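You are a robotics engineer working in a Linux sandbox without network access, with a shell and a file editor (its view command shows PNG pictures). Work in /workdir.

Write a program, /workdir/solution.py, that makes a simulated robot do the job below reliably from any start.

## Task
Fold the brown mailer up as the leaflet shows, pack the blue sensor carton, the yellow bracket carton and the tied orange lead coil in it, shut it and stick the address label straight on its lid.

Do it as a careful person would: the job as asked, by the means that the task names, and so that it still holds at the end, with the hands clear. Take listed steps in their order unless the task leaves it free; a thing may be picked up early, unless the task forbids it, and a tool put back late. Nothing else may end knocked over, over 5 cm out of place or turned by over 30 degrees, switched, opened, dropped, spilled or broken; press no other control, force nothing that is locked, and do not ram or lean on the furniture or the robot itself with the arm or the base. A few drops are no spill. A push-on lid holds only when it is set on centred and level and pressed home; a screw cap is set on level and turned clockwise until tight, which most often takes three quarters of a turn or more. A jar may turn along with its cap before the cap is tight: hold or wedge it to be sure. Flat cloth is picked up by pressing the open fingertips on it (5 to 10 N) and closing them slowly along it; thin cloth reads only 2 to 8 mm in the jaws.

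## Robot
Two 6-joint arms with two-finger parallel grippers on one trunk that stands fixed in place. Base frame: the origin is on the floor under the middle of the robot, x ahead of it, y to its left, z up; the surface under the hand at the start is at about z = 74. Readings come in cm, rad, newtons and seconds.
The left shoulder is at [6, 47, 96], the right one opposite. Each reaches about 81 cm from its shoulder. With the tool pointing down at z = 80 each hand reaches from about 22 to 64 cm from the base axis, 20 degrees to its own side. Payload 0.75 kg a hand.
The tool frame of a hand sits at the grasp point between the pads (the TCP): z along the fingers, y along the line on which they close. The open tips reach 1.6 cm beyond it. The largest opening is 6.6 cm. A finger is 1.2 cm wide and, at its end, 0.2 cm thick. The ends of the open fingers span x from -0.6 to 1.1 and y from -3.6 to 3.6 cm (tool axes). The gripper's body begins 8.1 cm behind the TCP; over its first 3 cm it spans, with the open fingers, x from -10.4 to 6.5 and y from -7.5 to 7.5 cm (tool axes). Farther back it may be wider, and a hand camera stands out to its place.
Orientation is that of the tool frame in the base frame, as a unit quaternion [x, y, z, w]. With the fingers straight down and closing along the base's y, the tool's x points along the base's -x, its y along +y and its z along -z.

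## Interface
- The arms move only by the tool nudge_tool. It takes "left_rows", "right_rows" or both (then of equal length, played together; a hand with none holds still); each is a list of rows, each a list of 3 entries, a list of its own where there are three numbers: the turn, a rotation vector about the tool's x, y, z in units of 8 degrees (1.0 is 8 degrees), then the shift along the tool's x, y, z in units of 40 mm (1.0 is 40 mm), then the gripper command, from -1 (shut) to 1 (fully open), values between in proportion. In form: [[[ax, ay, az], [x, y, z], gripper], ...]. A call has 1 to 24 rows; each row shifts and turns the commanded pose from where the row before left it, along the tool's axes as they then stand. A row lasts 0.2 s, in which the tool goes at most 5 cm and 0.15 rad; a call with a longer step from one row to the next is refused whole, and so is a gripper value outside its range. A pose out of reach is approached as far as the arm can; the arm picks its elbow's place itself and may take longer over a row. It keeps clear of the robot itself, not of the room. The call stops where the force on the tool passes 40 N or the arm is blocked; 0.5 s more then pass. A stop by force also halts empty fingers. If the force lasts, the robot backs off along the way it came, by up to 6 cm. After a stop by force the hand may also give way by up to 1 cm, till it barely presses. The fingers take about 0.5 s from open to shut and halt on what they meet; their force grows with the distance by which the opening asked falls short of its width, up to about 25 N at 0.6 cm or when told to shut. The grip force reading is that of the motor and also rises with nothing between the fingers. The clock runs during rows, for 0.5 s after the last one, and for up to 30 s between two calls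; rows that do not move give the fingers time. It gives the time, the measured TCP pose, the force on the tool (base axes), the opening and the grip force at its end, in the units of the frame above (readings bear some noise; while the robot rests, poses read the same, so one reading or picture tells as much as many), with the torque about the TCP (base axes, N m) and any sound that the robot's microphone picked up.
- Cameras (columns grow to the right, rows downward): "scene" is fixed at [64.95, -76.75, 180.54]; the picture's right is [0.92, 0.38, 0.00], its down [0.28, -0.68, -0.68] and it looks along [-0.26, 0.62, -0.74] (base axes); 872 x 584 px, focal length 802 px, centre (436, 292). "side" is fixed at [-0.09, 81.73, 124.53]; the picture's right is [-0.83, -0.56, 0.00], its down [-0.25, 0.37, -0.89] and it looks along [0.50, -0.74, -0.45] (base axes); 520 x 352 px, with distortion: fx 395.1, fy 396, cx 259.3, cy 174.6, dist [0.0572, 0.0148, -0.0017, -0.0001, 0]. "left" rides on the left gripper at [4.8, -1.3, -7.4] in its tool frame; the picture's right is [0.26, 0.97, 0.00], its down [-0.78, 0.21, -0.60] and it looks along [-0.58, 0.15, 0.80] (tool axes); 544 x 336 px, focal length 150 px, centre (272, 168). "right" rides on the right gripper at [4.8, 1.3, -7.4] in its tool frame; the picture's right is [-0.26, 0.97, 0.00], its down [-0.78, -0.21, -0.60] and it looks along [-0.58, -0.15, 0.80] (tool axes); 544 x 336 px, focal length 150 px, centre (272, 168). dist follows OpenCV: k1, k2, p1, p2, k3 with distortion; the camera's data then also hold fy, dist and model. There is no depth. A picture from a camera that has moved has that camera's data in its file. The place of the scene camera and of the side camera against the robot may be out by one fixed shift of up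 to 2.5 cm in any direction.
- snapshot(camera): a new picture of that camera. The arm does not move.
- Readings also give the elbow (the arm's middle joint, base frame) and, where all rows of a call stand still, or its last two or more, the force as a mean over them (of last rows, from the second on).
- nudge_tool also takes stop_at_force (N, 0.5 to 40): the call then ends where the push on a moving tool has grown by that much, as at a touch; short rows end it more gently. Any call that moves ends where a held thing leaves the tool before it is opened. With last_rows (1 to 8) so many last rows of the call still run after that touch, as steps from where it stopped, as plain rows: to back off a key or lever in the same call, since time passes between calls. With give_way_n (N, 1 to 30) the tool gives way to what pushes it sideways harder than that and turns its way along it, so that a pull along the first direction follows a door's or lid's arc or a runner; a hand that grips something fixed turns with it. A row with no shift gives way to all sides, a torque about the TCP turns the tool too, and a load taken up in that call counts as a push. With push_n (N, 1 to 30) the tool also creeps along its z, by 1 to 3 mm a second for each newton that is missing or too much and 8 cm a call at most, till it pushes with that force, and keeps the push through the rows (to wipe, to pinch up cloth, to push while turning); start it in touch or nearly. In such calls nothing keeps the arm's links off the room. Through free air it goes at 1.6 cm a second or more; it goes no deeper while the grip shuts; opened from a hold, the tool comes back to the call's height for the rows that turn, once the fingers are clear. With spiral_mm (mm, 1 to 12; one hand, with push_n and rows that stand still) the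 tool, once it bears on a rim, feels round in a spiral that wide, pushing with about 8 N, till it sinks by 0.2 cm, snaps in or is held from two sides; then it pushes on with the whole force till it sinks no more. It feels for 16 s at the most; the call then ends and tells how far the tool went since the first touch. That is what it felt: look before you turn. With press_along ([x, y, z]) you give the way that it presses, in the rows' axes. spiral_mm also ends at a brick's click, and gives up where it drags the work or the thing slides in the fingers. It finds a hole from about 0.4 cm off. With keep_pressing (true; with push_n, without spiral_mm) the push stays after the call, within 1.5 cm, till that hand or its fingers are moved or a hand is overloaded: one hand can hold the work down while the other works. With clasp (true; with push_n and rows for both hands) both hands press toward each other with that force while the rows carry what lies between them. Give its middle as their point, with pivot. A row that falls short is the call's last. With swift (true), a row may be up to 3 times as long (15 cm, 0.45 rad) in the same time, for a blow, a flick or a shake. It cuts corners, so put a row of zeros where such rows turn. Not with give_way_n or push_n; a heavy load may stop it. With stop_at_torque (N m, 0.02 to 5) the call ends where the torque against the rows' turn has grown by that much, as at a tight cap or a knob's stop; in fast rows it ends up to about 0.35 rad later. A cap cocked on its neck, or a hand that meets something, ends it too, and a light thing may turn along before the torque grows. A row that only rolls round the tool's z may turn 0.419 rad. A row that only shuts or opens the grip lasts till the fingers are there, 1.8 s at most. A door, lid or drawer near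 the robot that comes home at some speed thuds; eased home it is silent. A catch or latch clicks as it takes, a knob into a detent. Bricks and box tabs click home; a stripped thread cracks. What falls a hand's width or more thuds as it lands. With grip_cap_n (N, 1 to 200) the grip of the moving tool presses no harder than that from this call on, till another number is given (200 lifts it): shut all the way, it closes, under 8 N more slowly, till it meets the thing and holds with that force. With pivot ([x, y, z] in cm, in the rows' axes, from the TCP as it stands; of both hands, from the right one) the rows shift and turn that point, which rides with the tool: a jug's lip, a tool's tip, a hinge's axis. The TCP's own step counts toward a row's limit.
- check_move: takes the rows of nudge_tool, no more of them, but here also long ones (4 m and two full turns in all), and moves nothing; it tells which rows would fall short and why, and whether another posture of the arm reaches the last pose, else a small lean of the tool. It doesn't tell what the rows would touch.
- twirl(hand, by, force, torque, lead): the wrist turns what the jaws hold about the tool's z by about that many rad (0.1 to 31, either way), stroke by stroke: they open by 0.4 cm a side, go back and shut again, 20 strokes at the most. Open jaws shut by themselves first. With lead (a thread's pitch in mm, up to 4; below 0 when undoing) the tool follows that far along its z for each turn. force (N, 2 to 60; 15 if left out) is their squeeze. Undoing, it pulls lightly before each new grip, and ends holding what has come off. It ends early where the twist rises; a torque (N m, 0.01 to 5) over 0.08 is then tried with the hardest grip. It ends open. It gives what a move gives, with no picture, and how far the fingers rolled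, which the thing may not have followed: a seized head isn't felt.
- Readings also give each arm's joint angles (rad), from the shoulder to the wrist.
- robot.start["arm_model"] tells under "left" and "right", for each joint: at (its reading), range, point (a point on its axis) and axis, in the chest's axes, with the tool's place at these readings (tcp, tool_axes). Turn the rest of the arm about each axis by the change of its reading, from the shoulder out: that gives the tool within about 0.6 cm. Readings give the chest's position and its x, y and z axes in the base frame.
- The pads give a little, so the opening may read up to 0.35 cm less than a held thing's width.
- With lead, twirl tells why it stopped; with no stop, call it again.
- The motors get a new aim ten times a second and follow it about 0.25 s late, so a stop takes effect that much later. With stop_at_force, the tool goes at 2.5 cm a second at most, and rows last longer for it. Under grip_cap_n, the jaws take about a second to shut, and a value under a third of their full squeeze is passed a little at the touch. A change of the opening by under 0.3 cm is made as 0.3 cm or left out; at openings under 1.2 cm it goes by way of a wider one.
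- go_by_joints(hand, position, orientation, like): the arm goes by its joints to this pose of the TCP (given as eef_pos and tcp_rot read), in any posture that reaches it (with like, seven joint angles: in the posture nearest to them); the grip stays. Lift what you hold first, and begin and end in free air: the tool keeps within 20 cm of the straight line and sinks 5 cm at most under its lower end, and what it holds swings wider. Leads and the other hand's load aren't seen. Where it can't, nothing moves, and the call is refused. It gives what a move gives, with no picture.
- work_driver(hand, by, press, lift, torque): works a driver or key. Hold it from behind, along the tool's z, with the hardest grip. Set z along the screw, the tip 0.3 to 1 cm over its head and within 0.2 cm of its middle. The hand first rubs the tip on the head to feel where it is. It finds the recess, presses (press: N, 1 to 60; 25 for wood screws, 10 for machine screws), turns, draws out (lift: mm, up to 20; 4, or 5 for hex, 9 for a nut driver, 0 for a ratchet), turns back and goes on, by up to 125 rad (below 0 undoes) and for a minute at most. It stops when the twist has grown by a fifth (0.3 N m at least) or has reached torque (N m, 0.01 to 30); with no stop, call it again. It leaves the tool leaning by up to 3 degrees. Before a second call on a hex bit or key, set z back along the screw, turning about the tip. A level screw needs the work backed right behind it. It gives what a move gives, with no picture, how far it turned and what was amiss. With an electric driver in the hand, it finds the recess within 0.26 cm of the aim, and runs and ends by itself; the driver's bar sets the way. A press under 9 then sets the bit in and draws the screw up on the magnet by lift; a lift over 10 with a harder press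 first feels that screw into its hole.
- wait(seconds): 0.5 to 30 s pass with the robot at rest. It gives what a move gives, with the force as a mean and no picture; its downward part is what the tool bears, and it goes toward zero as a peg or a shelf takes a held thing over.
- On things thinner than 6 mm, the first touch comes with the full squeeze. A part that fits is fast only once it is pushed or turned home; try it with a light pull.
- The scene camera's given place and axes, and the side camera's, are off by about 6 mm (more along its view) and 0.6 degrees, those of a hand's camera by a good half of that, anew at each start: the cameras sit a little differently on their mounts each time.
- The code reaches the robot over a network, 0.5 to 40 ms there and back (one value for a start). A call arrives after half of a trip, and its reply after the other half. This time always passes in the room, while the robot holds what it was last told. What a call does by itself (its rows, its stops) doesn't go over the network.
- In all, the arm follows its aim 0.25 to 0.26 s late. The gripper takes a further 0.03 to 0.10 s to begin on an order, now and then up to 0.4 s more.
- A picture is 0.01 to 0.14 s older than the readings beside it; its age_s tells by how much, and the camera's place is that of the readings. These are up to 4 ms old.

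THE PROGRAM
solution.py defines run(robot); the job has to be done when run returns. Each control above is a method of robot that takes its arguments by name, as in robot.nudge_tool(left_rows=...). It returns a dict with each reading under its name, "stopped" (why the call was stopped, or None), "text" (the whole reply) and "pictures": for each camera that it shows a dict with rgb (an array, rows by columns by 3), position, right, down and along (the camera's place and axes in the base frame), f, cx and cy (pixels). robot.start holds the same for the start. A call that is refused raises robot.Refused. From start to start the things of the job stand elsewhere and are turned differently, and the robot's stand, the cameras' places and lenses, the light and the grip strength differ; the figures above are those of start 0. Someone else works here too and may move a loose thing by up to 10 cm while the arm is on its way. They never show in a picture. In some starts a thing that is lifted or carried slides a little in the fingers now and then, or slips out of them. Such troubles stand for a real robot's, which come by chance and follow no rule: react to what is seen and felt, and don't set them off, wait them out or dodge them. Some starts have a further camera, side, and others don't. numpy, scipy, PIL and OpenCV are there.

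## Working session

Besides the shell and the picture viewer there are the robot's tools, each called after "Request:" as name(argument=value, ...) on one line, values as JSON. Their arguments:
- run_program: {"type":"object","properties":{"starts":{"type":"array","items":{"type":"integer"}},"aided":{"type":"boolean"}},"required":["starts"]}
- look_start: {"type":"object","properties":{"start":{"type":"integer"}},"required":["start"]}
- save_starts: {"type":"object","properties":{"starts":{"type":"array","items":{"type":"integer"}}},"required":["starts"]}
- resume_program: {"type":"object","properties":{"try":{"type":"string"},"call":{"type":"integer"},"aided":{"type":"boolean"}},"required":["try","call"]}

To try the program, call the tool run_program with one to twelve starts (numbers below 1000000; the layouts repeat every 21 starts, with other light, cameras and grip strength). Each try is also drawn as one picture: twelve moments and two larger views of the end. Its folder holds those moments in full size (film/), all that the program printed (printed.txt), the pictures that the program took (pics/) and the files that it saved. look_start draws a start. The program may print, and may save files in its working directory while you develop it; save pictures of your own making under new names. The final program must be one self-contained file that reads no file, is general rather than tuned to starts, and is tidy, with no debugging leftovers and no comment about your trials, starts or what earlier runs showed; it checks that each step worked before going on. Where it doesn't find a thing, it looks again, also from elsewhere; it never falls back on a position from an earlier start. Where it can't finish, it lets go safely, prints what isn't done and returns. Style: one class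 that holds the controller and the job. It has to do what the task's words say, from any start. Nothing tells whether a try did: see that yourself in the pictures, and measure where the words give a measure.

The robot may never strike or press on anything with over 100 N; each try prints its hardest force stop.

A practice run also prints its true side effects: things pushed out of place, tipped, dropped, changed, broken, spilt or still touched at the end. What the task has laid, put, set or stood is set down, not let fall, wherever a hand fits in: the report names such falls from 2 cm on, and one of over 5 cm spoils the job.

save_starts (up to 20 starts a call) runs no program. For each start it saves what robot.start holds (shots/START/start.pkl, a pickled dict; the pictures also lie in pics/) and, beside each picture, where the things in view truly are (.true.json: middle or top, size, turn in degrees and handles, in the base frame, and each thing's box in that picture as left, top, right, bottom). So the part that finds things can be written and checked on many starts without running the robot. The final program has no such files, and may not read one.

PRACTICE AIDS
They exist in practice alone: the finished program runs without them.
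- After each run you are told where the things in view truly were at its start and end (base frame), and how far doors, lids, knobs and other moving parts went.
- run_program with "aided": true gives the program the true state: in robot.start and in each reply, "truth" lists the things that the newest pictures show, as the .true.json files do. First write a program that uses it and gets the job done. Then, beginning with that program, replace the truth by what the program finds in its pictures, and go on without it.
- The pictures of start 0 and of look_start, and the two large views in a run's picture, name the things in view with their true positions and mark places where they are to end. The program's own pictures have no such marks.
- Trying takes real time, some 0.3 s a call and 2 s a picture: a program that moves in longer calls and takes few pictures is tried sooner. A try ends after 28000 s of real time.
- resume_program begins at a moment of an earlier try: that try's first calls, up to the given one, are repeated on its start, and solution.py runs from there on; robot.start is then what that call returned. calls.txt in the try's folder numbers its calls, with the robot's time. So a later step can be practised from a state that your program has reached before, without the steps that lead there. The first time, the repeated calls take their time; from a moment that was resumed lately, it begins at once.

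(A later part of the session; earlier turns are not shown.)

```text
truly, at the end (base frame, cm): brown mailer middle [39.8, 4.1, 74.1], turned -88.0 degrees; blue sensor carton middle [40.3, 9.9, 75.2], turned 2.0 degrees; brown mailer inside top [40.2, 4.1, 74.3], turned -88.0 degrees; yellow bracket carton middle [41.5, 5.0, 75.2], turned 3.0 degrees; tied orange lead coil middle [38.9, -1.3, 75.1], turned -97.0 degrees; address label middle [40.2, 1.9, 79.9], turned -89.0 degrees; brown mailer left wall top middle [39.5, 13.1, 80.0], turned to 81.1 degrees (shut 90.0, open 0.0); brown mailer right wall top middle [40.2, -4.9, 79.9], turned to 93.6 degrees (shut 90.0, open 0.0); brown mailer left front ear middle [36.3, 13.0, 76.9], turned to 89.5 degrees (shut 90.0, open 0.0); brown mailer left outer wall middle [39.4, 13.4, 77.1], turned to 89.6 degrees (shut 90.0, open 0.0); brown mailer left lid wing middle [39.5, 12.3, 77.6], turned to 88.9 degrees (shut 90.0, open 0.0); brown mailer left inner wall middle [39.5, 12.7, 77.2], turned to 98.1 degrees (shut 90.0, open 0.0); brown mailer left back ear middle [42.6, 13.2, 76.9], turned to 89.5 degrees (shut 90.0, open 0.0); brown mailer right front ear middle [37.0, -5.1, 76.9], turned to 89.5 degrees (shut 90.0, open 0.0); brown mailer right outer wall middle [40.3, -5.3, 77.1], turned to 89.5 degrees (shut 90.0, open 0.0); label feeder middle [47.0, -34.9, 77.7], turned -102.0 degrees
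truly, parts that move: brown mailer right lid wing turns from 90 (shut) to 0 (open) degrees: 0 at the start, 0 to 94.9 on the way, 88.9 at the end; brown mailer right back ear turns from 90 (shut) to 0 (open) degrees: 0 at the start, -75.1 to 148.8 on the way, 89.5 at the end; brown mailer lid turns from 90 (shut) to 0 (open) degrees: -0 at the start, -0.7 to 91.3 on the way, 91.3 at the end; brown mailer tuck flap turns from 90 (shut) to 0 (open) degrees: -0 at the start, -0 to 127.5 on the way, 88.3 at the end; brown mailer right inner wall turns from 90 (shut) to 0 (open) degrees: 0 at the start, 0 to 110.8 on the way, 85.7 at the end; brown mailer left back ear turns from 90 (shut) to 0 (open) degrees: 0 at the start, -73 to 145.1 on the way, 89.5 at the end; brown mailer right wall top turns from 90 (shut) to 0 (open) degrees: 0 at the start, -0.3 to 98.6 on the way, 93.6 at the end; brown mailer right outer wall turns from 90 (shut) to 0 (open) degrees: -0 at the start, -6 to 90.4 on the way, 89.5 at the end

start 62: the program ran to its end; ended at 828 s after 485 calls; force stops 0; side effects: none; picture: runs/114_start62/film.png
truly, at the start (base frame, cm): brown mailer middle [31.3, 0.2, 74.1], turned -87.0 degrees; blue sensor carton middle [35.0, 38.4, 74.9], turned -115.0 degrees; brown mailer inside top [31.7, 0.3, 74.3], turned -87.0 degrees; yellow bracket carton middle [44.7, 23.5, 74.9], turned 130.0 degrees; tied orange lead coil middle [64.7, 34.0, 74.8], turned -112.0 degrees; address label middle [27.2, -33.1, 81.5], turned -118.0 degrees; brown mailer front wall middle [22.8, -0.2, 74.1], turned to 0.0 degrees (shut 90.0, open 0.0); brown mailer right outer wall middle [32.0, -12.0, 74.1], turned to -0.0 degrees (shut 90.0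, open 0.0); brown mailer right front ear middle [23.5, -11.7, 74.1], turned to -0.0 degrees (shut 90.0, open 0.0); brown mailer back wall middle [39.8, 0.7, 74.1], turned to -0.0 degrees (shut 90.0, open 0.0); brown mailer right wall top middle [32.2, -15.2, 74.1], turned to 0.0 degrees (shut 90.0, open 0.0); brown mailer right back ear middle [40.3, -10.8, 74.1], turned to 0.0 degrees (shut 90.0, open 0.0); brown mailer right inner wall middle [32.3, -18.4, 74.1], turned to 0.0 degrees (shut 90.0, open 0.0); brown mailer left outer wall middle [30.6, 12.5, 74.1], turned to -0.0 degrees (shut 90.0, open 0.0); brown mailer left front ear middle [22.2, 11.2, 74.1], turned to -0.0 degrees (shut 90.0, open 0.0); brown mailer left inner wall middle [30.2, 18.9, 74.1], turned to 0.0 degrees (shut 90.0, open 0.0)
truly, at the end (base frame, cm): brown mailer middle [40.2, 3.6, 74.1], turned -87.0 degrees; blue sensor carton middle [40.6, 9.4, 75.2], turned 3.0 degrees; brown mailer inside top [40.6, 3.6, 74.3], turned -87.0 degrees; yellow bracket carton middle [41.9, 4.6, 75.2], turned -176.0 degrees; tied orange lead coil middle [39.2, -1.6, 75.1], turned -64.0 degrees; address label middle [40.5, 1.5, 79.9], turned -88.0 degrees; label feeder middle [31.0, -35.1, 77.7], turned -118.0 degrees; brown mailer left wall top middle [39.6, 12.6, 80.0], turned to 80.7 degrees (shut 90.0, open 0.0); brown mailer right wall top middle [40.7, -5.4, 79.9], turned to 93.7 degrees (shut 90.0, open 0.0); brown mailer left front ear middle [36.5, 12.4, 76.9], turned to 89.5 degrees (shut 90.0, open 0.0); brown mailer left outer wall middle [39.6, 12.9, 77.1], turned to 89.6 degrees (shut 90.0, open 0.0); brown mailer right front ear middle [37.5, -5.6, 76.9], turned to 89.5 degrees (shut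 90.0, open 0.0); brown mailer left lid wing middle [39.7, 11.8, 77.6], turned to 88.9 degrees (shut 90.0, open 0.0); brown mailer left inner wall middle [39.7, 12.2, 77.2], turned to 98.5 degrees (shut 90.0, open 0.0); brown mailer right outer wall middle [40.7, -5.8, 77.1], turned to 89.5 degrees (shut 90.0, open 0.0); brown mailer right lid wing middle [40.7, -4.6, 77.6], turned to 88.9 degrees (shut 90.0, open 0.0)
truly, parts that move: brown mailer front wall turns from 90 (shut) to 0 (open) degrees: 0 at the start, 0 to 90.5 on the way, 89.3 at the end; brown mailer right outer wall turns from 90 (shut) to 0 (open) degrees: -0 at the start, -3.9 to 90.4 on the way, 89.5 at the end; brown mailer right front ear turns from 90 (shut) to 0 (open) degrees: -0 at the start, -27.8 to 153.1 on the way, 89.5 at the end; brown mailer back wall turns from 90 (shut) to 0 (open) degrees: -0 at the start, -0 to 161.2 on the way, 91.1 at the end; brown mailer right wall top turns from 90 (shut) to 0 (open) degrees: 0 at the start, -0.3 to 98.9 on the way, 93.7 at the end; brown mailer right back ear turns from 90 (shut) to 0 (open) degrees: 0 at the start, -74.7 to 147.3 on the way, 89.5 at the end; brown mailer right inner wall turns from 90 (shut) to 0 (open) degrees: 0 at the start, 0 to 110.5 on the way, 85.6 at the end; brown mailer left outer wall turns from 90 (shut) to 0 (open) degrees: -0 at the start, -0.3 to 90.3 on the way, 89.6 at the end

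start 63: the program ran to its end; ended at 883 s after 503 calls; force stops 0; side effects: none; picture: runs/114_start63/film.png
truly, at the start (base frame, cm): brown mailer middle [39.3, -3.3, 74.1], turned 66.0 degrees; blue sensor carton middle [28.4, 40.9, 74.9], turned 141.0 degrees; brown mailer inside top [38.9, -3.1, 74.3], turned 66.0 degrees; yellow bracket carton middle [53.1, 37.7, 74.9], turned 143.0 degrees; tied orange lead coil middle [55.0, 24.0, 74.8], turned -75.0 degrees; address label middle [43.2, -31.8, 81.5], turned -99.0 degrees; brown mailer back wall middle [31.5, 0.2, 74.1], turned to -0.0 degrees (shut 90.0, open 0.0); brown mailer right back ear middle [36.3, 10.6, 74.1], turned to 0.0 degrees (shut 90.0, open 0.0); brown mailer right lid wing middle [27.9, 13.1, 74.1], turned to 0.0 degrees (shut 90.0, open 0.0); brown mailer left outer wall middle [34.3, -14.5, 74.1], turned to -0.0 degrees (shut 90.0, open 0.0); brown mailer left back ear middle [26.9, -10.3, 74.1], turned to 0.0 degrees (shut 90.0, open 0.0); brown mailer right inner wall middle [46.9, 13.8, 74.1], turned to 0.0 degrees (shut 90.0, open 0.0); brown mailer front wall middle [47.1, -6.7, 74.1], turned to 0.0 degrees (shut 90.0, open 0.0); brown mailer left wall top middle [33.0, -17.4, 74.1], turned to 0.0 degrees (shut 90.0, open 0.0); brown mailer right wall top middle [45.6, 10.9, 74.1], turned to 0.0 degrees (shut 90.0, open 0.0); brown mailer left front ear middle [42.3, -17.2, 74.1], turned to -0.0 degrees (shut 90.0, open 0.0)
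truly, at the end (base frame, cm): brown mailer middle [39.1, 4.8, 74.1], turned -90.0 degrees; blue sensor carton middle [40.0, 10.6, 75.2], turned -1.0 degrees; brown mailer inside top [39.5, 4.8, 74.3], turned -90.0 degrees; yellow bracket carton middle [41.0, 5.6, 75.2], turned -179.0 degrees; tied orange lead coil middle [37.7, -0.2, 75.1], turned 23.0 degrees; address label middle [39.3, 2.8, 79.9], turned -92.0 degrees; brown mailer left wall top middle [39.1, 13.9, 80.0], turned to 80.8 degrees (shut 90.0, open 0.0); brown mailer left front ear middle [35.9, 13.8, 76.9], turned to 89.5 degrees (shut 90.0, open 0.0); brown mailer right wall top middle [39.2, -4.2, 79.9], turned to 94.1 degrees (shut 90.0, open 0.0); brown mailer left outer wall middle [39.1, 14.2, 77.1], turned to 89.6 degrees (shut 90.0, open 0.0); brown mailer left lid wing middle [39.1, 13.1, 77.6], turned to 88.9 degrees (shut 90.0, open 0.0); brown mailer left inner wall middle [39.1, 13.5, 77.2], turned to 98.4 degrees (shut 90.0, open 0.0); brown mailer left back ear middle [42.2, 13.9, 76.9], turned to 89.5 degrees (shut 90.0, open 0.0); label feeder middle [47.4, -32.4, 77.7], turned -99.0 degrees; brown mailer right front ear middle [36.0, -4.2, 76.9], turned to 89.5 degrees (shut 90.0, open 0.0); brown mailer right outer wall middle [39.2, -4.5, 77.1], turned to 89.5 degrees (shut 90.0, open 0.0)
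truly, parts that move: brown mailer back wall turns from 90 (shut) to 0 (open) degrees: -0 at the start, -0.1 to 160.7 on the way, 91 at the end; brown mailer right back ear turns from 90 (shut) to 0 (open) degrees: 0 at the start, -73.4 to 147.3 on the way, 89.5 at the end; brown mailer right lid wing turns from 90 (shut) to 0 (open) degrees: 0 at the start, -0.1 to 94.5 on the way, 88.9 at the end; brown mailer left outer wall turns from 90 (shut) to 0 (open) degrees: -0 at the start, -0 to 90.4 on the way, 89.6 at the end; brown mailer left back ear turns from 90 (shut) to 0 (open) degrees: 0 at the start, -72.1 to 146 on the way, 89.5 at the end; brown mailer right inner wall turns from 90 (shut) to 0 (open) degrees: 0 at the start, 0 to 110.4 on the way, 85.2 at the end; brown mailer front wall turns from 90 (shut) to 0 (open) degrees: 0 at the start, 0 to 89.7 on the way, 89.4 at the end; brown mailer left wall top turns from 90 (shut) to 0 (open) degrees: 0 at the start, -0.6 to 98.8 on the way, 80.8 at the end

start 64: the program ran to its end; ended at 857 s after 472 calls; force stops 0; side effects: none; picture: runs/114_start64/film.png
truly, at the start (base frame, cm): brown mailer middle [28.1, 6.6, 74.1], turned -120.0 degrees; blue sensor carton middle [40.8, 36.2, 74.9], turned 136.0 degrees; brown mailer inside top [28.5, 6.4, 74.3], turned -120.0 degrees; yellow bracket carton middle [44.4, 24.5, 74.9], turned 115.0 degrees; tied orange lead coil middle [56.7, 31.4, 74.8], turned 5.0 degrees; address label middle [41.4, -35.2, 81.5], turned -76.0 degrees; brown mailer right back ear middle [29.7, -7.6, 74.1], turned to 0.0 degrees (shut 90.0, open 0.0); brown mailer left inner wall middle [37.4, 22.8, 74.1], turned to 0.0 degrees (shut 90.0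, open 0.0); brown mailer right outer wall middle [22.0, -4.1, 74.1], turned to -0.0 degrees (shut 90.0, open 0.0); brown mailer left wall top middle [35.8, 20.0, 74.1], turned to 0.0 degrees (shut 90.0, open 0.0); brown mailer back wall middle [35.5, 2.3, 74.1], turned to -0.0 degrees (shut 90.0, open 0.0); brown mailer right wall top middle [20.4, -6.9, 74.1], turned to 0.0 degrees (shut 90.0, open 0.0); brown mailer left front ear middle [26.5, 20.7, 74.1], turned to -0.0 degrees (shut 90.0, open 0.0); brown mailer right lid wing middle [37.8, -10.9, 74.1], turned to 0.0 degrees (shut 90.0, open 0.0); brown mailer left outer wall middle [34.2, 17.2, 74.1], turned to -0.0 degrees (shut 90.0, open 0.0); brown mailer right inner wall middle [18.8, -9.6, 74.1], turned to 0.0 degrees (shut 90.0, open 0.0)
truly, at the end (base frame, cm): brown mailer middle [40.6, 4.6, 74.1], turned -86.0 degrees; blue sensor carton middle [40.7, 10.5, 75.2], turned -177.0 degrees; brown mailer inside top [41.0, 4.7, 74.3], turned -86.0 degrees; yellow bracket carton middle [41.9, 5.8, 75.2], turned -175.0 degrees; tied orange lead coil middle [39.7, -0.3, 75.1], turned 96.0 degrees; address label middle [41.0, 2.7, 79.9], turned -87.0 degrees; brown mailer left wall top middle [39.9, 13.6, 80.0], turned to 81.7 degrees (shut 90.0, open 0.0); brown mailer right wall top middle [41.3, -4.4, 79.9], turned to 93.8 degrees (shut 90.0, open 0.0); brown mailer left front ear middle [36.8, 13.4, 76.9], turned to 89.5 degrees (shut 90.0, open 0.0); brown mailer left outer wall middle [39.9, 14.0, 77.1], turned to 89.6 degrees (shut 90.0, open 0.0); label feeder middle [45.6, -34.2, 77.7], turned -76.0 degrees; brown mailer left lid wing middle [40.0, 12.9, 77.6], turned to 88.9 degrees (shut 90.0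, open 0.0); brown mailer left inner wall middle [40.0, 13.3, 77.2], turned to 97.5 degrees (shut 90.0, open 0.0); brown mailer right front ear middle [38.1, -4.6, 76.9], turned to 89.5 degrees (shut 90.0, open 0.0); brown mailer left back ear middle [43.0, 13.9, 76.9], turned to 89.5 degrees (shut 90.0, open 0.0); brown mailer right outer wall middle [41.3, -4.7, 77.1], turned to 89.5 degrees (shut 90.0, open 0.0)
truly, parts that move: brown mailer right back ear turns from 90 (shut) to 0 (open) degrees: 0 at the start, -73.7 to 147.4 on the way, 89.5 at the end; brown mailer left inner wall turns from 90 (shut) to 0 (open) degrees: 0 at the start, 0 to 109.8 on the way, 97.5 at the end; brown mailer right outer wall turns from 90 (shut) to 0 (open) degrees: -0 at the start, -5.2 to 90.4 on the way, 89.5 at the end; brown mailer left wall top turns from 90 (shut) to 0 (open) degrees: 0 at the start, -0.5 to 98.8 on the way, 81.7 at the end; brown mailer back wall turns from 90 (shut) to 0 (open) degrees: -0 at the start, -0 to 160.9 on the way, 91.1 at the end; brown mailer right wall top turns from 90 (shut) to 0 (open) degrees: 0 at the start, -0.3 to 99.2 on the way, 93.8 at the end; brown mailer left front ear turns from 90 (shut) to 0 (open) degrees: -0 at the start, -40.6 to 149.9 on the way, 89.5 at the end; brown mailer right lid wing turns from 90 (shut) to 0 (open) degrees: 0 at the start, 0 to 93.4 on the way, 88.9 at the end

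start 65: the program ran to its end; ended at 862 s after 507 calls; force stops 0; side effects: none; picture: runs/114_start65/film.png
truly, at the start (base frame, cm): brown mailer middle [28.4, -0.5, 74.1], turned -95.0 degrees; blue sensor carton middle [46.9, 26.8, 74.9], turned 80.0 degrees; brown mailer inside top [28.8, -0.5, 74.3], turned -95.0 degrees; yellow bracket carton middle [34.3, 39.0, 74.9], turned -135.0 degrees; tied orange lead coil middle [54.5, 24.2, 74.8], turned -119.0 degrees; address label middle [30.8, -34.5, 81.5], turned -102.0 degrees; brown mailer right outer wall middle [27.3, -12.7, 74.1], turned to -0.0 degrees (shut 90.0, open 0.0); brown mailer back wall middle [36.9, -1.2, 74.1], turned to -0.0 degrees (shut 90.0, open 0.0); brown mailer front wall middle [19.9, 0.3, 74.1], turned to 0.0 degrees (shut 90.0, open 0.0); brown mailer right back ear middle [35.7, -12.7, 74.1], turned to 0.0 degrees (shut 90.0, open 0.0); brown mailer right wall top middle [27.0, -15.9, 74.1], turned to 0.0 degrees (shut 90.0, open 0.0); brown mailer right front ear middle [19.0, -11.1, 74.1], turned to -0.0 degrees (shut 90.0, open 0.0); brown mailer right inner wall middle [26.7, -19.1, 74.1], turned to 0.0 degrees (shut 90.0, open 0.0); brown mailer left outer wall middle [29.5, 11.7, 74.1], turned to -0.0 degrees (shut 90.0, open 0.0); brown mailer lid middle [45.3, -2.0, 74.1], turned to -0.0 degrees (shut 90.0, open 0.0); brown mailer right lid wing middle [44.4, -12.3, 74.1], turned to 0.0 degrees (shut 90.0, open 0.0)
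truly, at the end (base frame, cm): brown mailer middle [40.2, 3.2, 74.1], turned -87.0 degrees; blue sensor carton middle [40.4, 8.7, 75.2], turned -176.0 degrees; brown mailer inside top [40.6, 3.2, 74.3], turned -87.0 degrees; yellow bracket carton middle [41.9, 4.3, 75.2], turned 3.0 degrees; tied orange lead coil middle [39.1, -1.6, 75.1], turned -52.0 degrees; address label middle [40.6, 0.8, 79.9], turned -89.0 degrees; label feeder middle [35.0, -35.5, 77.7], turned -102.0 degrees; brown mailer left wall top middle [39.7, 12.2, 80.0], turned to 82.6 degrees (shut 90.0, open 0.0); brown mailer right wall top middle [40.7, -5.8, 79.9], turned to 94.5 degrees (shut 90.0, open 0.0); brown mailer right front ear middle [37.6, -6.0, 76.9], turned to 89.5 degrees (shut 90.0, open 0.0); brown mailer left front ear middle [36.5, 12.0, 76.9], turned to 89.5 degrees (shut 90.0, open 0.0); brown mailer left outer wall middle [39.7, 12.6, 77.1], turned to 89.6 degrees (shut 90.0, open 0.0); brown mailer right outer wall middle [40.8, -6.1, 77.1], turned to 89.6 degrees (shut 90.0, open 0.0); brown mailer right lid wing middle [40.8, -5.0, 77.6], turned to 88.2 degrees (shut 90.0, open 0.0); brown mailer left lid wing middle [39.8, 11.5, 77.6], turned to 88.9 degrees (shut 90.0, open 0.0); brown mailer left inner wall middle [39.7, 11.9, 77.2], turned to 96.7 degrees (shut 90.0, open 0.0)
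truly, parts that move: brown mailer right outer wall turns from 90 (shut) to 0 (open) degrees: -0 at the start, -4.4 to 90.4 on the way, 89.6 at the end; brown mailer back wall turns from 90 (shut) to 0 (open) degrees: -0 at the start, -0 to 160.8 on the way, 91 at the end; brown mailer front wall turns from 90 (shut) to 0 (open) degrees: 0 at the start, 0 to 148.8 on the way, 89.4 at the end; brown mailer right back ear turns from 90 (shut) to 0 (open) degrees: 0 at the start, -73.5 to 145.8 on the way, 89.5 at the end; brown mailer right wall top turns from 90 (shut) to 0 (open) degrees: 0 at the start, -0.3 to 98.7 on the way, 94.5 at the end; brown mailer right front ear turns from 90 (shut) to 0 (open) degrees: -0 at the start, -29.5 to 152.6 on the way, 89.5 at the end; brown mailer right inner wall turns from 90 (shut) to 0 (open) degrees: 0 at the start, 0 to 110.7 on the way, 85.5 at the end; brown mailer left outer wall turns from 90 (shut) to 0 (open) degrees: -0 at the start, -0.4 to 90.4 on the way, 89.6 at the end
```

```bash
cd /workdir; ./S 114 2>&1 | cut -c1-250; cat src/p4.py; grep -n "ridgeR=80(\|== ck\|##" runs/114_start56/log.txt | sed -E 's/ok .*(ridgeL[^ ]*).*(ridgeR[^ ]*).*/\1 \2/' | sed -n '18,80p'
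```

```text
== 114_start56 ## 12 stick the label on | DONE end t=816 calls 456  BAD=0 stops=3
== 114_start57 ## 12 stick the label on | DONE end t=813 calls 469  BAD=0 stops=2
== 114_start58 ## 12 stick the label on | DONE end t=839 calls 488  BAD=0 stops=2
== 114_start59 ## 12 stick the label on | DONE end t=795 calls 449  BAD=0 stops=2
== 114_start60 ## 12 stick the label on | DONE end t=868 calls 513  BAD=0 stops=4
== 114_start61 ## 12 stick the label on | DONE end t=858 calls 497  BAD=0 stops=1
== 114_start62 ## 12 stick the label on | DONE end t=828 calls 485  BAD=0 stops=6
== 114_start63 ## 12 stick the label on | DONE end t=883 calls 503  BAD=0 stops=0
== 114_start64 ## 12 stick the label on | DONE end t=857 calls 472  BAD=0 stops=1
== 114_start65 ## 12 stick the label on | DONE end t=862 calls 507  BAD=0 stops=1

    # ------------------------------------------------------------------ lid

    def lid_angle(self):
        """How far the lid has come from upright."""
        return self.angle('back') + self.angle('lid') - 90

    def enter_wings(self):
        """Pinch both wings, crank them square, and lower the lid by them until they are inside the side walls."""
        start, spread = self.lid_angle(), {hand: self.angle(('wing', hand)) for hand in NAME}

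        def bent(hand, wing, lid=start, radius=3., up=0., **way):
            frame, tilt, swing = inward(hand, 20, 0), turn(U, lid), turn(UP, -hand * wing)
            grip = [hand * 8.2, 0, 6.8 - 1.1 * hand] + swing @ (radius * hand * U - up * frame[:, 2])
            return dict(way, p=LID_HINGE + tilt @ grip, R=tilt @ swing @ frame)

        self.move({hand: [bent(hand, wing, radius=7, up=8, gap=4.5), bent(hand, wing, up=5), bent(hand, wing, step=1)]
                   for hand, wing in spread.items()})
        self.move({hand: [dict(gap=0, rows=3), dict(rows=2)] for hand in NAME}, free=False)
        self.rep('wings', *NAME)  #D
        held = min(map(self.opening, NAME)) > .08
        if held:
            self.move({hand: [bent(hand, angle) for angle in np.linspace(wing, 93, 16)[1:]] for hand, wing in spread.items()}, free=False)
            self.peek('square')  #D
            self.move({hand: [bent(hand, 93, lid, F=turn(U, lid) @ (-3 * UP), rows=2) for lid in np.linspace(start, 52, 10)]
                       for hand in NAME}, free=False)
            self.rep('lowered', *NAME)  #D
        for hand in (RIGHT, LEFT):
            clear = bent(hand, *((93, 52) if held else (spread[hand], start)), 3, 3.2 + hand)
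            self.move({hand: [dict(F=[0, 0, 0]), dict(gap=2, rows=3), clear, dict(p=clear['p'] + 6 * hand * U + UP),
                              dict(p=[hand * 18, -3, 13], R=inward(hand, 0, pitch=10))]}, step=2, free=False)
            if hand == RIGHT and held:
                self.expect({('wing', side): 90 for side in NAME}, 1, shift=.7, yaw=2)
                self.expect({'lid': 50, 'tuck': 36}, 4)
                self.pin_lid(hand)
        return held

    def pin_lid(self, hand):
        """Hold the mailer with one fingertip on its side wall, against the wing, and the half-shut lid with the other."""
        self.inspect(hand, [hand * 6, -1, 7], 55, 11)
        self.ck('lowered')  #D
        way = dict(finger=-hand, R=inward(hand, 62), gap=OPEN)
        self.move({hand: [dict(way, p=[hand * 12, 1, 8]), dict(way, p=[hand * 7.5, 1, 7.6], step=.8), dict(rows=2)]}, free=False)
        self.land(hand, [hand * 7.5, 1, 6.3], -hand)
        if self.tip(hand, -hand)[2] > 5.4:
            self.move({hand: [dict(F=-24 * UP, rows=3), dict(gap=5.2, finger=-hand, rows=3)]}, free=False)
        self.rep('pinned', hand, finger=-hand)  #D
        self.peek()  #D

    def on_lid(self, lid, tuck, radius, along):
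        """A point on the tuck, that far from its crease, at these angles of lid (from upright) and tuck."""
        return LID_HINGE + turn(U, lid) @ (LID_LENGTH * UP + radius * turn(U, tuck) @ UP) + along * U

    def crease_tuck(self, hand):
        """Pinch the tuck from above and crank it over, bearing down through the lid so that the mailer stays put."""
        lid = self.lid_angle()

        def bent(angle, radius=3., **way):
            return dict(way, p=self.on_lid(lid, angle, radius, hand), R=turn(U, lid + angle) @ inward(hand, 20, 0))

        self.move({hand: [bent(0, 9, gap=4.5), bent(0, 6), bent(0, step=1)]})
        self.move({hand: [dict(gap=0, rows=3), dict(rows=2)]}, free=False)
        held = self.opening(hand) > .08
        self.rep('tuck', hand)  #D
        if held:
            self.move({hand: [bent(0, F=-6 * UP, rows=2)] + [bent(a) for a in range(6, 85, 6)]}, free=False)
            self.last = self.robot.wait(seconds=4)
            self.rep('cranked', hand)  #D
            self.peek()  #D
            self.move({hand: [bent(a) for a in range(78, 45, -6)] + [dict(F=[0, 0, 0])]}, free=False)
        self.move({hand: [dict(gap=3, rows=3), bent(48 * held, 8.5)]}, free=False)
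        return held

    def lift_lid(self, hand):
        """Hook a finger under the end of the tuck, and lift a lid that stands too low for the tuck to clear the front wall."""
        start, tuck = self.lid_angle(), self.angle('tuck')

        def hook(lid, along, under, **way):
            return dict(way, p=self.on_lid(lid, tuck, 1.4, hand * along) - under * UP, finger=-hand, gap=OPEN, R=inward(hand, 64))

        self.move({hand: [hook(start, 12, -1.3), hook(start, 9.5, .8), hook(start, 6.2, 2.3, step=1)]})
        self.move({hand: [hook(lid, 6.2, .8, F=UP) for lid in np.linspace(start, 48, 5)]}, step=.5, free=False)
        self.last = self.robot.wait(seconds=2)
        self.rep('lifted', hand, finger=-hand)  #D
        self.peek('lifted')  #D
        self.move({hand: [hook(48, 6.2, 1.8, F=[0, 0, 0], rows=2), hook(48, 10, 0), hook(48, 12, -3)]}, step=1.5, free=False)
        self.expect({'lid': 52}, 5)

    def close_lid(self, hand):
        """Push the tuck under the lid with one finger, shut the other on the lid, and swing this wedge into the mailer."""
        start, force = self.lid_angle(), -2 * UP

        def wedge(lid, tuck, radius, push=0., gap=OPEN, **way):
            frame = turn(U, lid - np.interp(tuck, (30, 122), (45, 29))) @ inward(hand, 0, 0)
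            return dict(way, p=self.on_lid(lid, tuck, radius, -.7 * hand), finger=hand, gap=gap, R=frame, F=turn(U, lid + tuck) @ (-push * V))

        self.move({hand: [dict(wedge(start, 30, 0), p=self.on_lid(start, 0, 5, -.7 * hand) + 4 * UP), wedge(start, 15, 3.6)]}, step=2)
        self.move({hand: [wedge(start, *station) for station in TUCK_SWEEP]}, step=.5, free=False)
        self.rep('swept', hand, finger=hand)  #D
        self.peek('swept')  #D
        self.move({hand: wedge(start, 122, 4.3, 1.5, 4.4, rows=8)}, free=False)
        self.rep('formed', hand, finger=hand)  #D
        self.peek('formed')  #D
        for lid, radius in zip(np.linspace(start, 75, 7)[1:], (4.1, 4, 3.9, 3.8, 3.7, 3.6)):
            touching = self.last[NAME[hand] + '_finger_force'] > 1.6
            way = wedge(lid, 122, radius, gap=max(self.gap[hand] - (.08 if touching else .4), 3.2), rows=3)
            self.move({hand: dict(way, F=force)}, free=False)
            force = np.clip(force + (way['p'] - self.tip(hand, hand)) * [0, 1.5, 2.5], [0, -4, -6], [0, 3, 0])
            self.rep('wedge %s' % force.round(1), hand, finger=hand)  #D
            self.peek()  #D
        self.rise(-hand, height=10)
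        self.hand_over_tuck(hand)

    def hand_over_tuck(self, hand):
        """Let the tuck spring against the front wall, while the finger on the lid stays there and pushes it down."""
        self.settle(hand)
        arm, narrow = self.tip(hand, -hand) - LID_HINGE, self.gap[hand]
        ways = [dict(p=LID_HINGE + turn(U, more) @ arm, finger=-hand, gap=gap, R=inward(hand, lean, 0, pitch=pitch), F=-3 * UP, rows=3)
                for more, pitch, gap, lean in ((3, 30, narrow, 0), (5, 12, narrow + .4, 6), (8, 6, 5.7, 12), (16, 6, 6, 12))]
        self.move({hand: ways + [dict(F=-6 * UP, rows=2), dict(rows=2)]}, free=False)
        self.rep('down', hand, finger=-hand)  #D
        self.peek('down')  #D
        self.rise(hand, height=13)

    def press_lid(self, hand):
        """Press the front of the lid down with closed fingertips. True if it went home."""
        self.move({hand: [dict(p=[0, -2.8, 13], R=inward(hand, 30, 0), gap=0), dict(p=[0, -2.9, 10])]})
        self.move({hand: [dict(p=[0, -3.4, 6.2], step=.5), dict(F=-9 * UP, rows=3), dict(rows=3)]}, free=False)
        self.rep('pressed', hand)  #D
        home = self.tip(hand)[2] < 6.8
        self.rise(hand, height=11)
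        return home
139: loridgeL=80(82) ridgeR=80(80)
140: loridgeL=80(82) ridgeR=80(80)
141:== ck s9 270 t=500
142:## 9 pack the goods
166: loridgeL=80(82) ridgeR=80(80)
179: loridgeL=80(82) ridgeR=80(80)
185: loridgeL=80 ridgeR=80(80)
196: loridgeL=80 ridgeR=80(80)
198:== ck s10 342 t=605
199:## 10 crease the tuck
200: loridgeL=80(82) ridgeR=80(80)
201: loridgeL=80(82) ridgeR=80(80)
205:== ck s11 353 t=628
206:## 11 shut the lid
213:== ck lowered 361 t=651
217: loridgeL=80 ridgeR=80(94)
218:== ck wings 370 t=664
242: loridgeL=80(82) ridgeR=80(95)
243: loridgeL=80(82) ridgeR=80(95)
246: loridgeL=80(82) ridgeR=80(95)
247: loridgeL=80(82) ridgeR=80(95)
249:== ck s12 411 t=710
250:## 12 stick the label on
258:== ck label 422 t=736
259: loridgeL=80(82) ridgeR=80(95)
267:== ck pressed 432 t=762
269: loridgeL=80(82) ridgeR=80(95)
272:== ck s13 450 t=807
```

```bash
cd /workdir; for r in 56 57 61; do echo == $r; grep -n "SOUND\|##\|squeezed\|drawn\|ridge \|pinned" runs/114_start$r/log.txt | sed -n '/## 7/,/## 12/p' | cut -c1-170; done; grep -n -B3 -A3 "!!!" runs/114_start60/log.txt | cut -c1-260 | head -70
```

```text
== 56
114:## 7 lock the left wall
119:  225 t=423 squeezed l tip [-8.4  0.5  2. ] err [ 0.3 -0.2  0.1] F [-4. -5.  2.] gap 0.9 10.0
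121:  227 t=426 drawn l tip [-9.1  0.7  1.5] err [-0.4  0.2  0.5] F [14. -6.  8.] gap 1.77 6.1
123:   SOUND 230 ['click, click']
124:  231 t=438 drawn l tip [-9.4  1.4  1.7] err [-0.5  0.3  0.7] F [16. -7. 10.] gap 1.83 8.3
129:## 8 lock the right wall
134:  256 t=478 squeezed r tip [8.7 0.5 1.9] err [-0.  -0.2  0. ] F [12. -7.  5.] gap 0.9 11.8
136:   SOUND 258 ['click, click']
137:  258 t=481 drawn r tip [9.5 0.5 1.3] err [ 0.5 -0.   0.4] F [-12.  -5.   7.] gap 1.77 6.2
142:## 9 pack the goods
199:## 10 crease the tuck
206:## 11 shut the lid
215:  364 t=658 pinned r tip [7.6 1.4 6. ] err [-0.1  0.  -0.3] F [-1. -0. 27.] gap 4.92 0.1
250:## 12 stick the label on
== 57
116:## 7 lock the left wall
121:  233 t=432 squeezed l tip [-8.2  0.3  1.8] err [ 0.5 -0.4 -0.1] F [-2. -3.  1.] gap 0.9 14.1
123:   SOUND 235 ['click, click']
124:  235 t=435 drawn l tip [-8.8  0.5  1.4] err [-0.3  0.1  0.4] F [14. -6.  9.] gap 1.8 7.2
129:## 8 lock the right wall
134:  260 t=476 squeezed r tip [8.5 0.5 2. ] err [-0.2 -0.2  0.1] F [ 8. -4.  2.] gap 0.9 15.6
136:  262 t=478 drawn r tip [9.2 0.4 1.5] err [ 0.4 -0.1  0.6] F [-14.  -5.   8.] gap 1.75 6.0
138:   SOUND 264 ['click, click']
142:## 9 pack the goods
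199:## 10 crease the tuck
206:## 11 shut the lid
215:  368 t=656 pinned r tip [7.4 1.2 5.7] err [-0.2  0.  -0.2] F [ 3. -5. 29.] gap 5.22 0.0
249:## 12 stick the label on
== 61
130:## 7 lock the left wall
135:  271 t=477 squeezed l tip [-8.4  0.4  1.7] err [ 0.3 -0.3 -0.2] F [-4. -4.  0.] gap 0.9 14.3
137:   SOUND 273 ['click, click']
138:  273 t=480 drawn l tip [-8.9  0.4  1.5] err [-0.2  0.   0.6] F [14. -5. 10.] gap 1.64 6.5
143:## 8 lock the right wall
148:  298 t=521 squeezed r tip [8.7 0.6 1.8] err [ 0.  -0.1 -0.1] F [ 9. -6.  2.] gap 0.86 23.5
150:   SOUND 300 ['click, click']
151:  300 t=524 drawn r tip [9.5 0.6 1.4] err [ 0.4 -0.   0.5] F [-12.  -5.   7.] gap 1.68 5.5
156:## 9 pack the goods
213:## 10 crease the tuck
220:## 11 shut the lid
229:  407 t=704 pinned r tip [7.4 1.6 5.9] err [-0.2  0.2 -0.4] F [ 0. -2. 24.] gap 4.95 0.1
262:## 12 stick the label on
255- #433 pic92  TRUE [40.2, 3.4] -88.0  lid=61 tuck=120 wingL=88 wingR=97
256-  434 t=731 wedge [ 0.  -3.5 -6. ] l tip [ 0.7 -3.3  6.4] err [-0.   0.7  1.1] F [-4.  4. 13.] gap 3.87 10.7
257- #435 pic93  TRUE [40.2, 3.4] -88.0  lid=62 tuck=121 wingL=88 wingR=97
258:!!! 436 stopped in row 4 (left hand): the held thing left the tool; the commanded pose is now the measured one {}
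259-  438 t=737 down l tip [ 1.4 -2.5  6. ] err [-0.1  0.4  0.5] F [1. 2. 4.] gap 6.1 1.2
260- #439 pic94 down TRUE [38.5, 2.5] -90.0  lid=88 tuck=91 wingL=89 wingR=88
261-   took over 1 None [-0.49 -0.27 -1.98]
--
273-  459 label found [[[36.6, -39.4, 81.5], -57.0, 0, [81.5, 81.6]]] F [-2.  5.  1.] gap 6.56 err [0.  0.2 0.1]
274-  best (55, -15)
275-  attitude 55 -15
276:!!! 472 stopped in row 8 (right hand): the force on the tool passed its limit at 48 N (the readings are from after the stop); the commanded pose is now the measured one {}
277:!!! 473 stopped in row 21 (right hand): the force on the tool passed its limit at 42 N (the readings are from after the stop); the commanded pose is now the measured one {}
278-  473 label pinched [[[36.6, -39.4, 81.5], -57.0, 0, [81.5, 81.6]]] F [ 0. -1.  1.] gap 2.79 err [0. 0. 0.]
279:!!! 474 stopped in row 7 (right hand): the force on the tool passed its limit at 40 N (the readings are from after the stop); the commanded pose is now the measured one {}
280-   took over -1 None [-0.31 -0.06 -1.25]
281- look pic107 l ok 356 0.50 [ 36.9   2.6 -89.2] err [-1.3 -0.   0.8] front=89 back=90(91) lid=92(91) tuck=89(88) fearL=90(90) bearL=89(90) outerL=90(90) ridgeL=80(81) innerL=99(99) wingL=90(89) fearR=90 bearR=89 outerR=90 ridgeR=80 innerR=99 wingR=89
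282-== ck label 477 t=782
```

```bash
cd /workdir; sed -n '268,310p' runs/114_start60/log.txt | cut -c1-230; ls runs/114_start60/pics | tail -22; grep -h "attitude\|best (" runs/114*/log.txt | paste - -; for r in runs/114*; do echo $r; sed -n '/## 12/,/pinched/p' $r/log.txt | grep "  label \["; done
```

```text
 look pic101 r ok 422 0.50 [ 36.8   2.6 -89.1] err [-1.4  0.   0.9] front=89 back=90 lid=85 tuck=85 fearL=90 bearL=89(90) outerL=90(90) ridgeL=80(81) innerL=99(99) wingL=90(89) fearR=90 bearR=89(90) outerR=90(90) ridgeR=80(95) inn
 #457 pic104  TRUE [38.2, 2.6] -90.0  wingL=89 wingR=88
== ck s12 457 t=756
## 12 stick the label on
  label [ 36.36 -38.86  76.34] 34.0 0.01
  459 label found [[[36.6, -39.4, 81.5], -57.0, 0, [81.5, 81.6]]] F [-2.  5.  1.] gap 6.56 err [0.  0.2 0.1]
  best (55, -15)
  attitude 55 -15
!!! 472 stopped in row 8 (right hand): the force on the tool passed its limit at 48 N (the readings are from after the stop); the commanded pose is now the measured one {}
!!! 473 stopped in row 21 (right hand): the force on the tool passed its limit at 42 N (the readings are from after the stop); the commanded pose is now the measured one {}
  473 label pinched [[[36.6, -39.4, 81.5], -57.0, 0, [81.5, 81.6]]] F [ 0. -1.  1.] gap 2.79 err [0. 0. 0.]
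!!! 474 stopped in row 7 (right hand): the force on the tool passed its limit at 40 N (the readings are from after the stop); the commanded pose is now the measured one {}
   took over -1 None [-0.31 -0.06 -1.25]
 look pic107 l ok 356 0.50 [ 36.9   2.6 -89.2] err [-1.3 -0.   0.8] front=89 back=90(91) lid=92(91) tuck=89(88) fearL=90(90) bearL=89(90) outerL=90(90) ridgeL=80(81) innerL=99(99) wingL=90(89) fearR=90 bearR=89 outerR=90 ridgeR=80
== ck label 477 t=782
   took over 1 None [ 0.16 -0.41 -0.68]
 look pic108 l ok 195 0.25 [ 36.8   2.6 -89.3] err [-1.4 -0.   0.7] front=89(89) back=90 lid=91(91) tuck=89(88) fearL=90 bearL=89 outerL=90 ridgeL=80(81) innerL=99 wingL=90 fearR=90(90) bearR=89(90) outerR=90(90) ridgeR=80(95) inn
  label [35.75 -1.06 83.71] -21.9 0.04
  483 label hover [[[37.2, -1.0, 83.9], -113.0, 31, [81.5, 86.3]]] F [ 2. -1.  2.] gap 0.03 err [ 0.1 -0.4 -0.4]
arm [-0.46 -5.02  3.02] 5.823752133396542 [-0.   10.4  22.29]
  484 label touch [[[37.2, -1.0, 83.9], -113.0, 31, [81.5, 86.3]]] F [ 1. -1.  2.] gap 0.03 err [-0.1 -0.3  0.1]
  485 label laid [[[37.2, -1.0, 83.9], -113.0, 31, [81.5, 86.3]]] F [ 2. -1.  2.] gap 0.03 err [-0.1 -0.1  0. ]
  488 t=810 land l tip [2.5 2.9 6.5] err [ 0.2 -0.   0.7] F [-4. -3. 10.] gap 0.0 17.4
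  489 label pressed [[[37.2, -1.0, 83.9], -113.0, 31, [81.5, 86.3]]] F [ 2. -1.  2.] gap 0.03 err [-0.1 -0.1  0. ]
== ck pressed 489 t=812
  490 label opened [[[37.2, -1.0, 83.9], -113.0, 31, [81.5, 86.3]]] F [-2.  1. -4.] gap 2.53 err [-0.1 -0.4 -0. ]
 look pic109 l ok 208 0.25 [ 36.8   2.6 -89.4] err [-1.5  0.3  0.6] front=89 back=90(91) lid=91(91) tuck=89 fearL=90 bearL=89(90) outerL=90(90) ridgeL=80(81) innerL=99(98) wingL=90(89) fearR=90(90) bearR=89 outerR=90(90) ridgeR=80
  label [36.73  0.65 80.  ] -0.8 0.03
  507 label end [[[38.1, 0.4, 79.9], -91.0, 2, [79.7, 80.1]]] F [-0. -1. -1.] gap 6.6 err [-0.1 -0.1  0.2]
== ck s13 507 t=858
DONE
end t=868 calls 513
492_right.json
492_right.png
497_left.json
497_left.png
498_right.json
498_right.png
499_scene.json
499_scene.png
500_left.json
500_left.png
501_right.json
501_right.png
503_right.json
503_right.png
515_right.json
515_right.png
521_left.json
521_left.png
528_left.json
528_left.png
553_left.json
553_left.png
  best (55, 8)	  attitude 55 8
  best (49, -8)	  attitude 40 0
  best (55, 0)	  attitude 55 0
  best (55, 0)	  attitude 55 0
  best (55, -15)	  attitude 55 -15
  best (55, 0)	  attitude 55 0
  best (37, 8)	  attitude 37 8
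  best (55, 0)	  attitude 55 0
  best (55, 15)	  attitude 55 15
  best (40, 0)	  attitude 28 0
runs/114_start56
  label [ 42.6  -37.74  81.97] 3.7 0.01
  label [ 42.51 -37.65  82.1 ] 3.4 0.03
runs/114_start57
  label [ 33.24 -33.11  82.04] -8.2 0.03
  label [ 32.85 -32.75  82.13] -8.0 0.03
runs/114_start58
  label [ 38.7  -38.84  81.69] -12.2 0.23
  label [ 38.24 -38.99  82.01] -14.3 0.04
runs/114_start59
  label [ 49.59 -32.66  82.27] -0.4 0.02
  label [ 49.85 -32.54  82.12] -0.7 0.03
runs/114_start60
  label [ 36.36 -38.86  76.34] 34.0 0.01
runs/114_start61
  label [ 42.85 -33.58  82.02] -11.7 0.03
  label [ 42.77 -33.6   82.  ] -12.1 0.03
runs/114_start62
  label [ 27.22 -32.94  81.83] -28.0 0.0
  label [ 26.75 -32.56  81.69] -28.6 0.02
runs/114_start63
  label [ 42.86 -31.76  81.97] -8.3 0.03
  label [ 42.82 -31.82  81.66] -8.7 0.02
runs/114_start64
  label [ 40.7  -35.38  82.12] 12.4 0.01
  label [ 40.66 -35.32  82.17] 12.5 0.03
runs/114_start65
  label [ 30.91 -34.54  81.77] -12.6 0.03
  label [ 30.78 -34.51  81.84] -12.6 0.02
```

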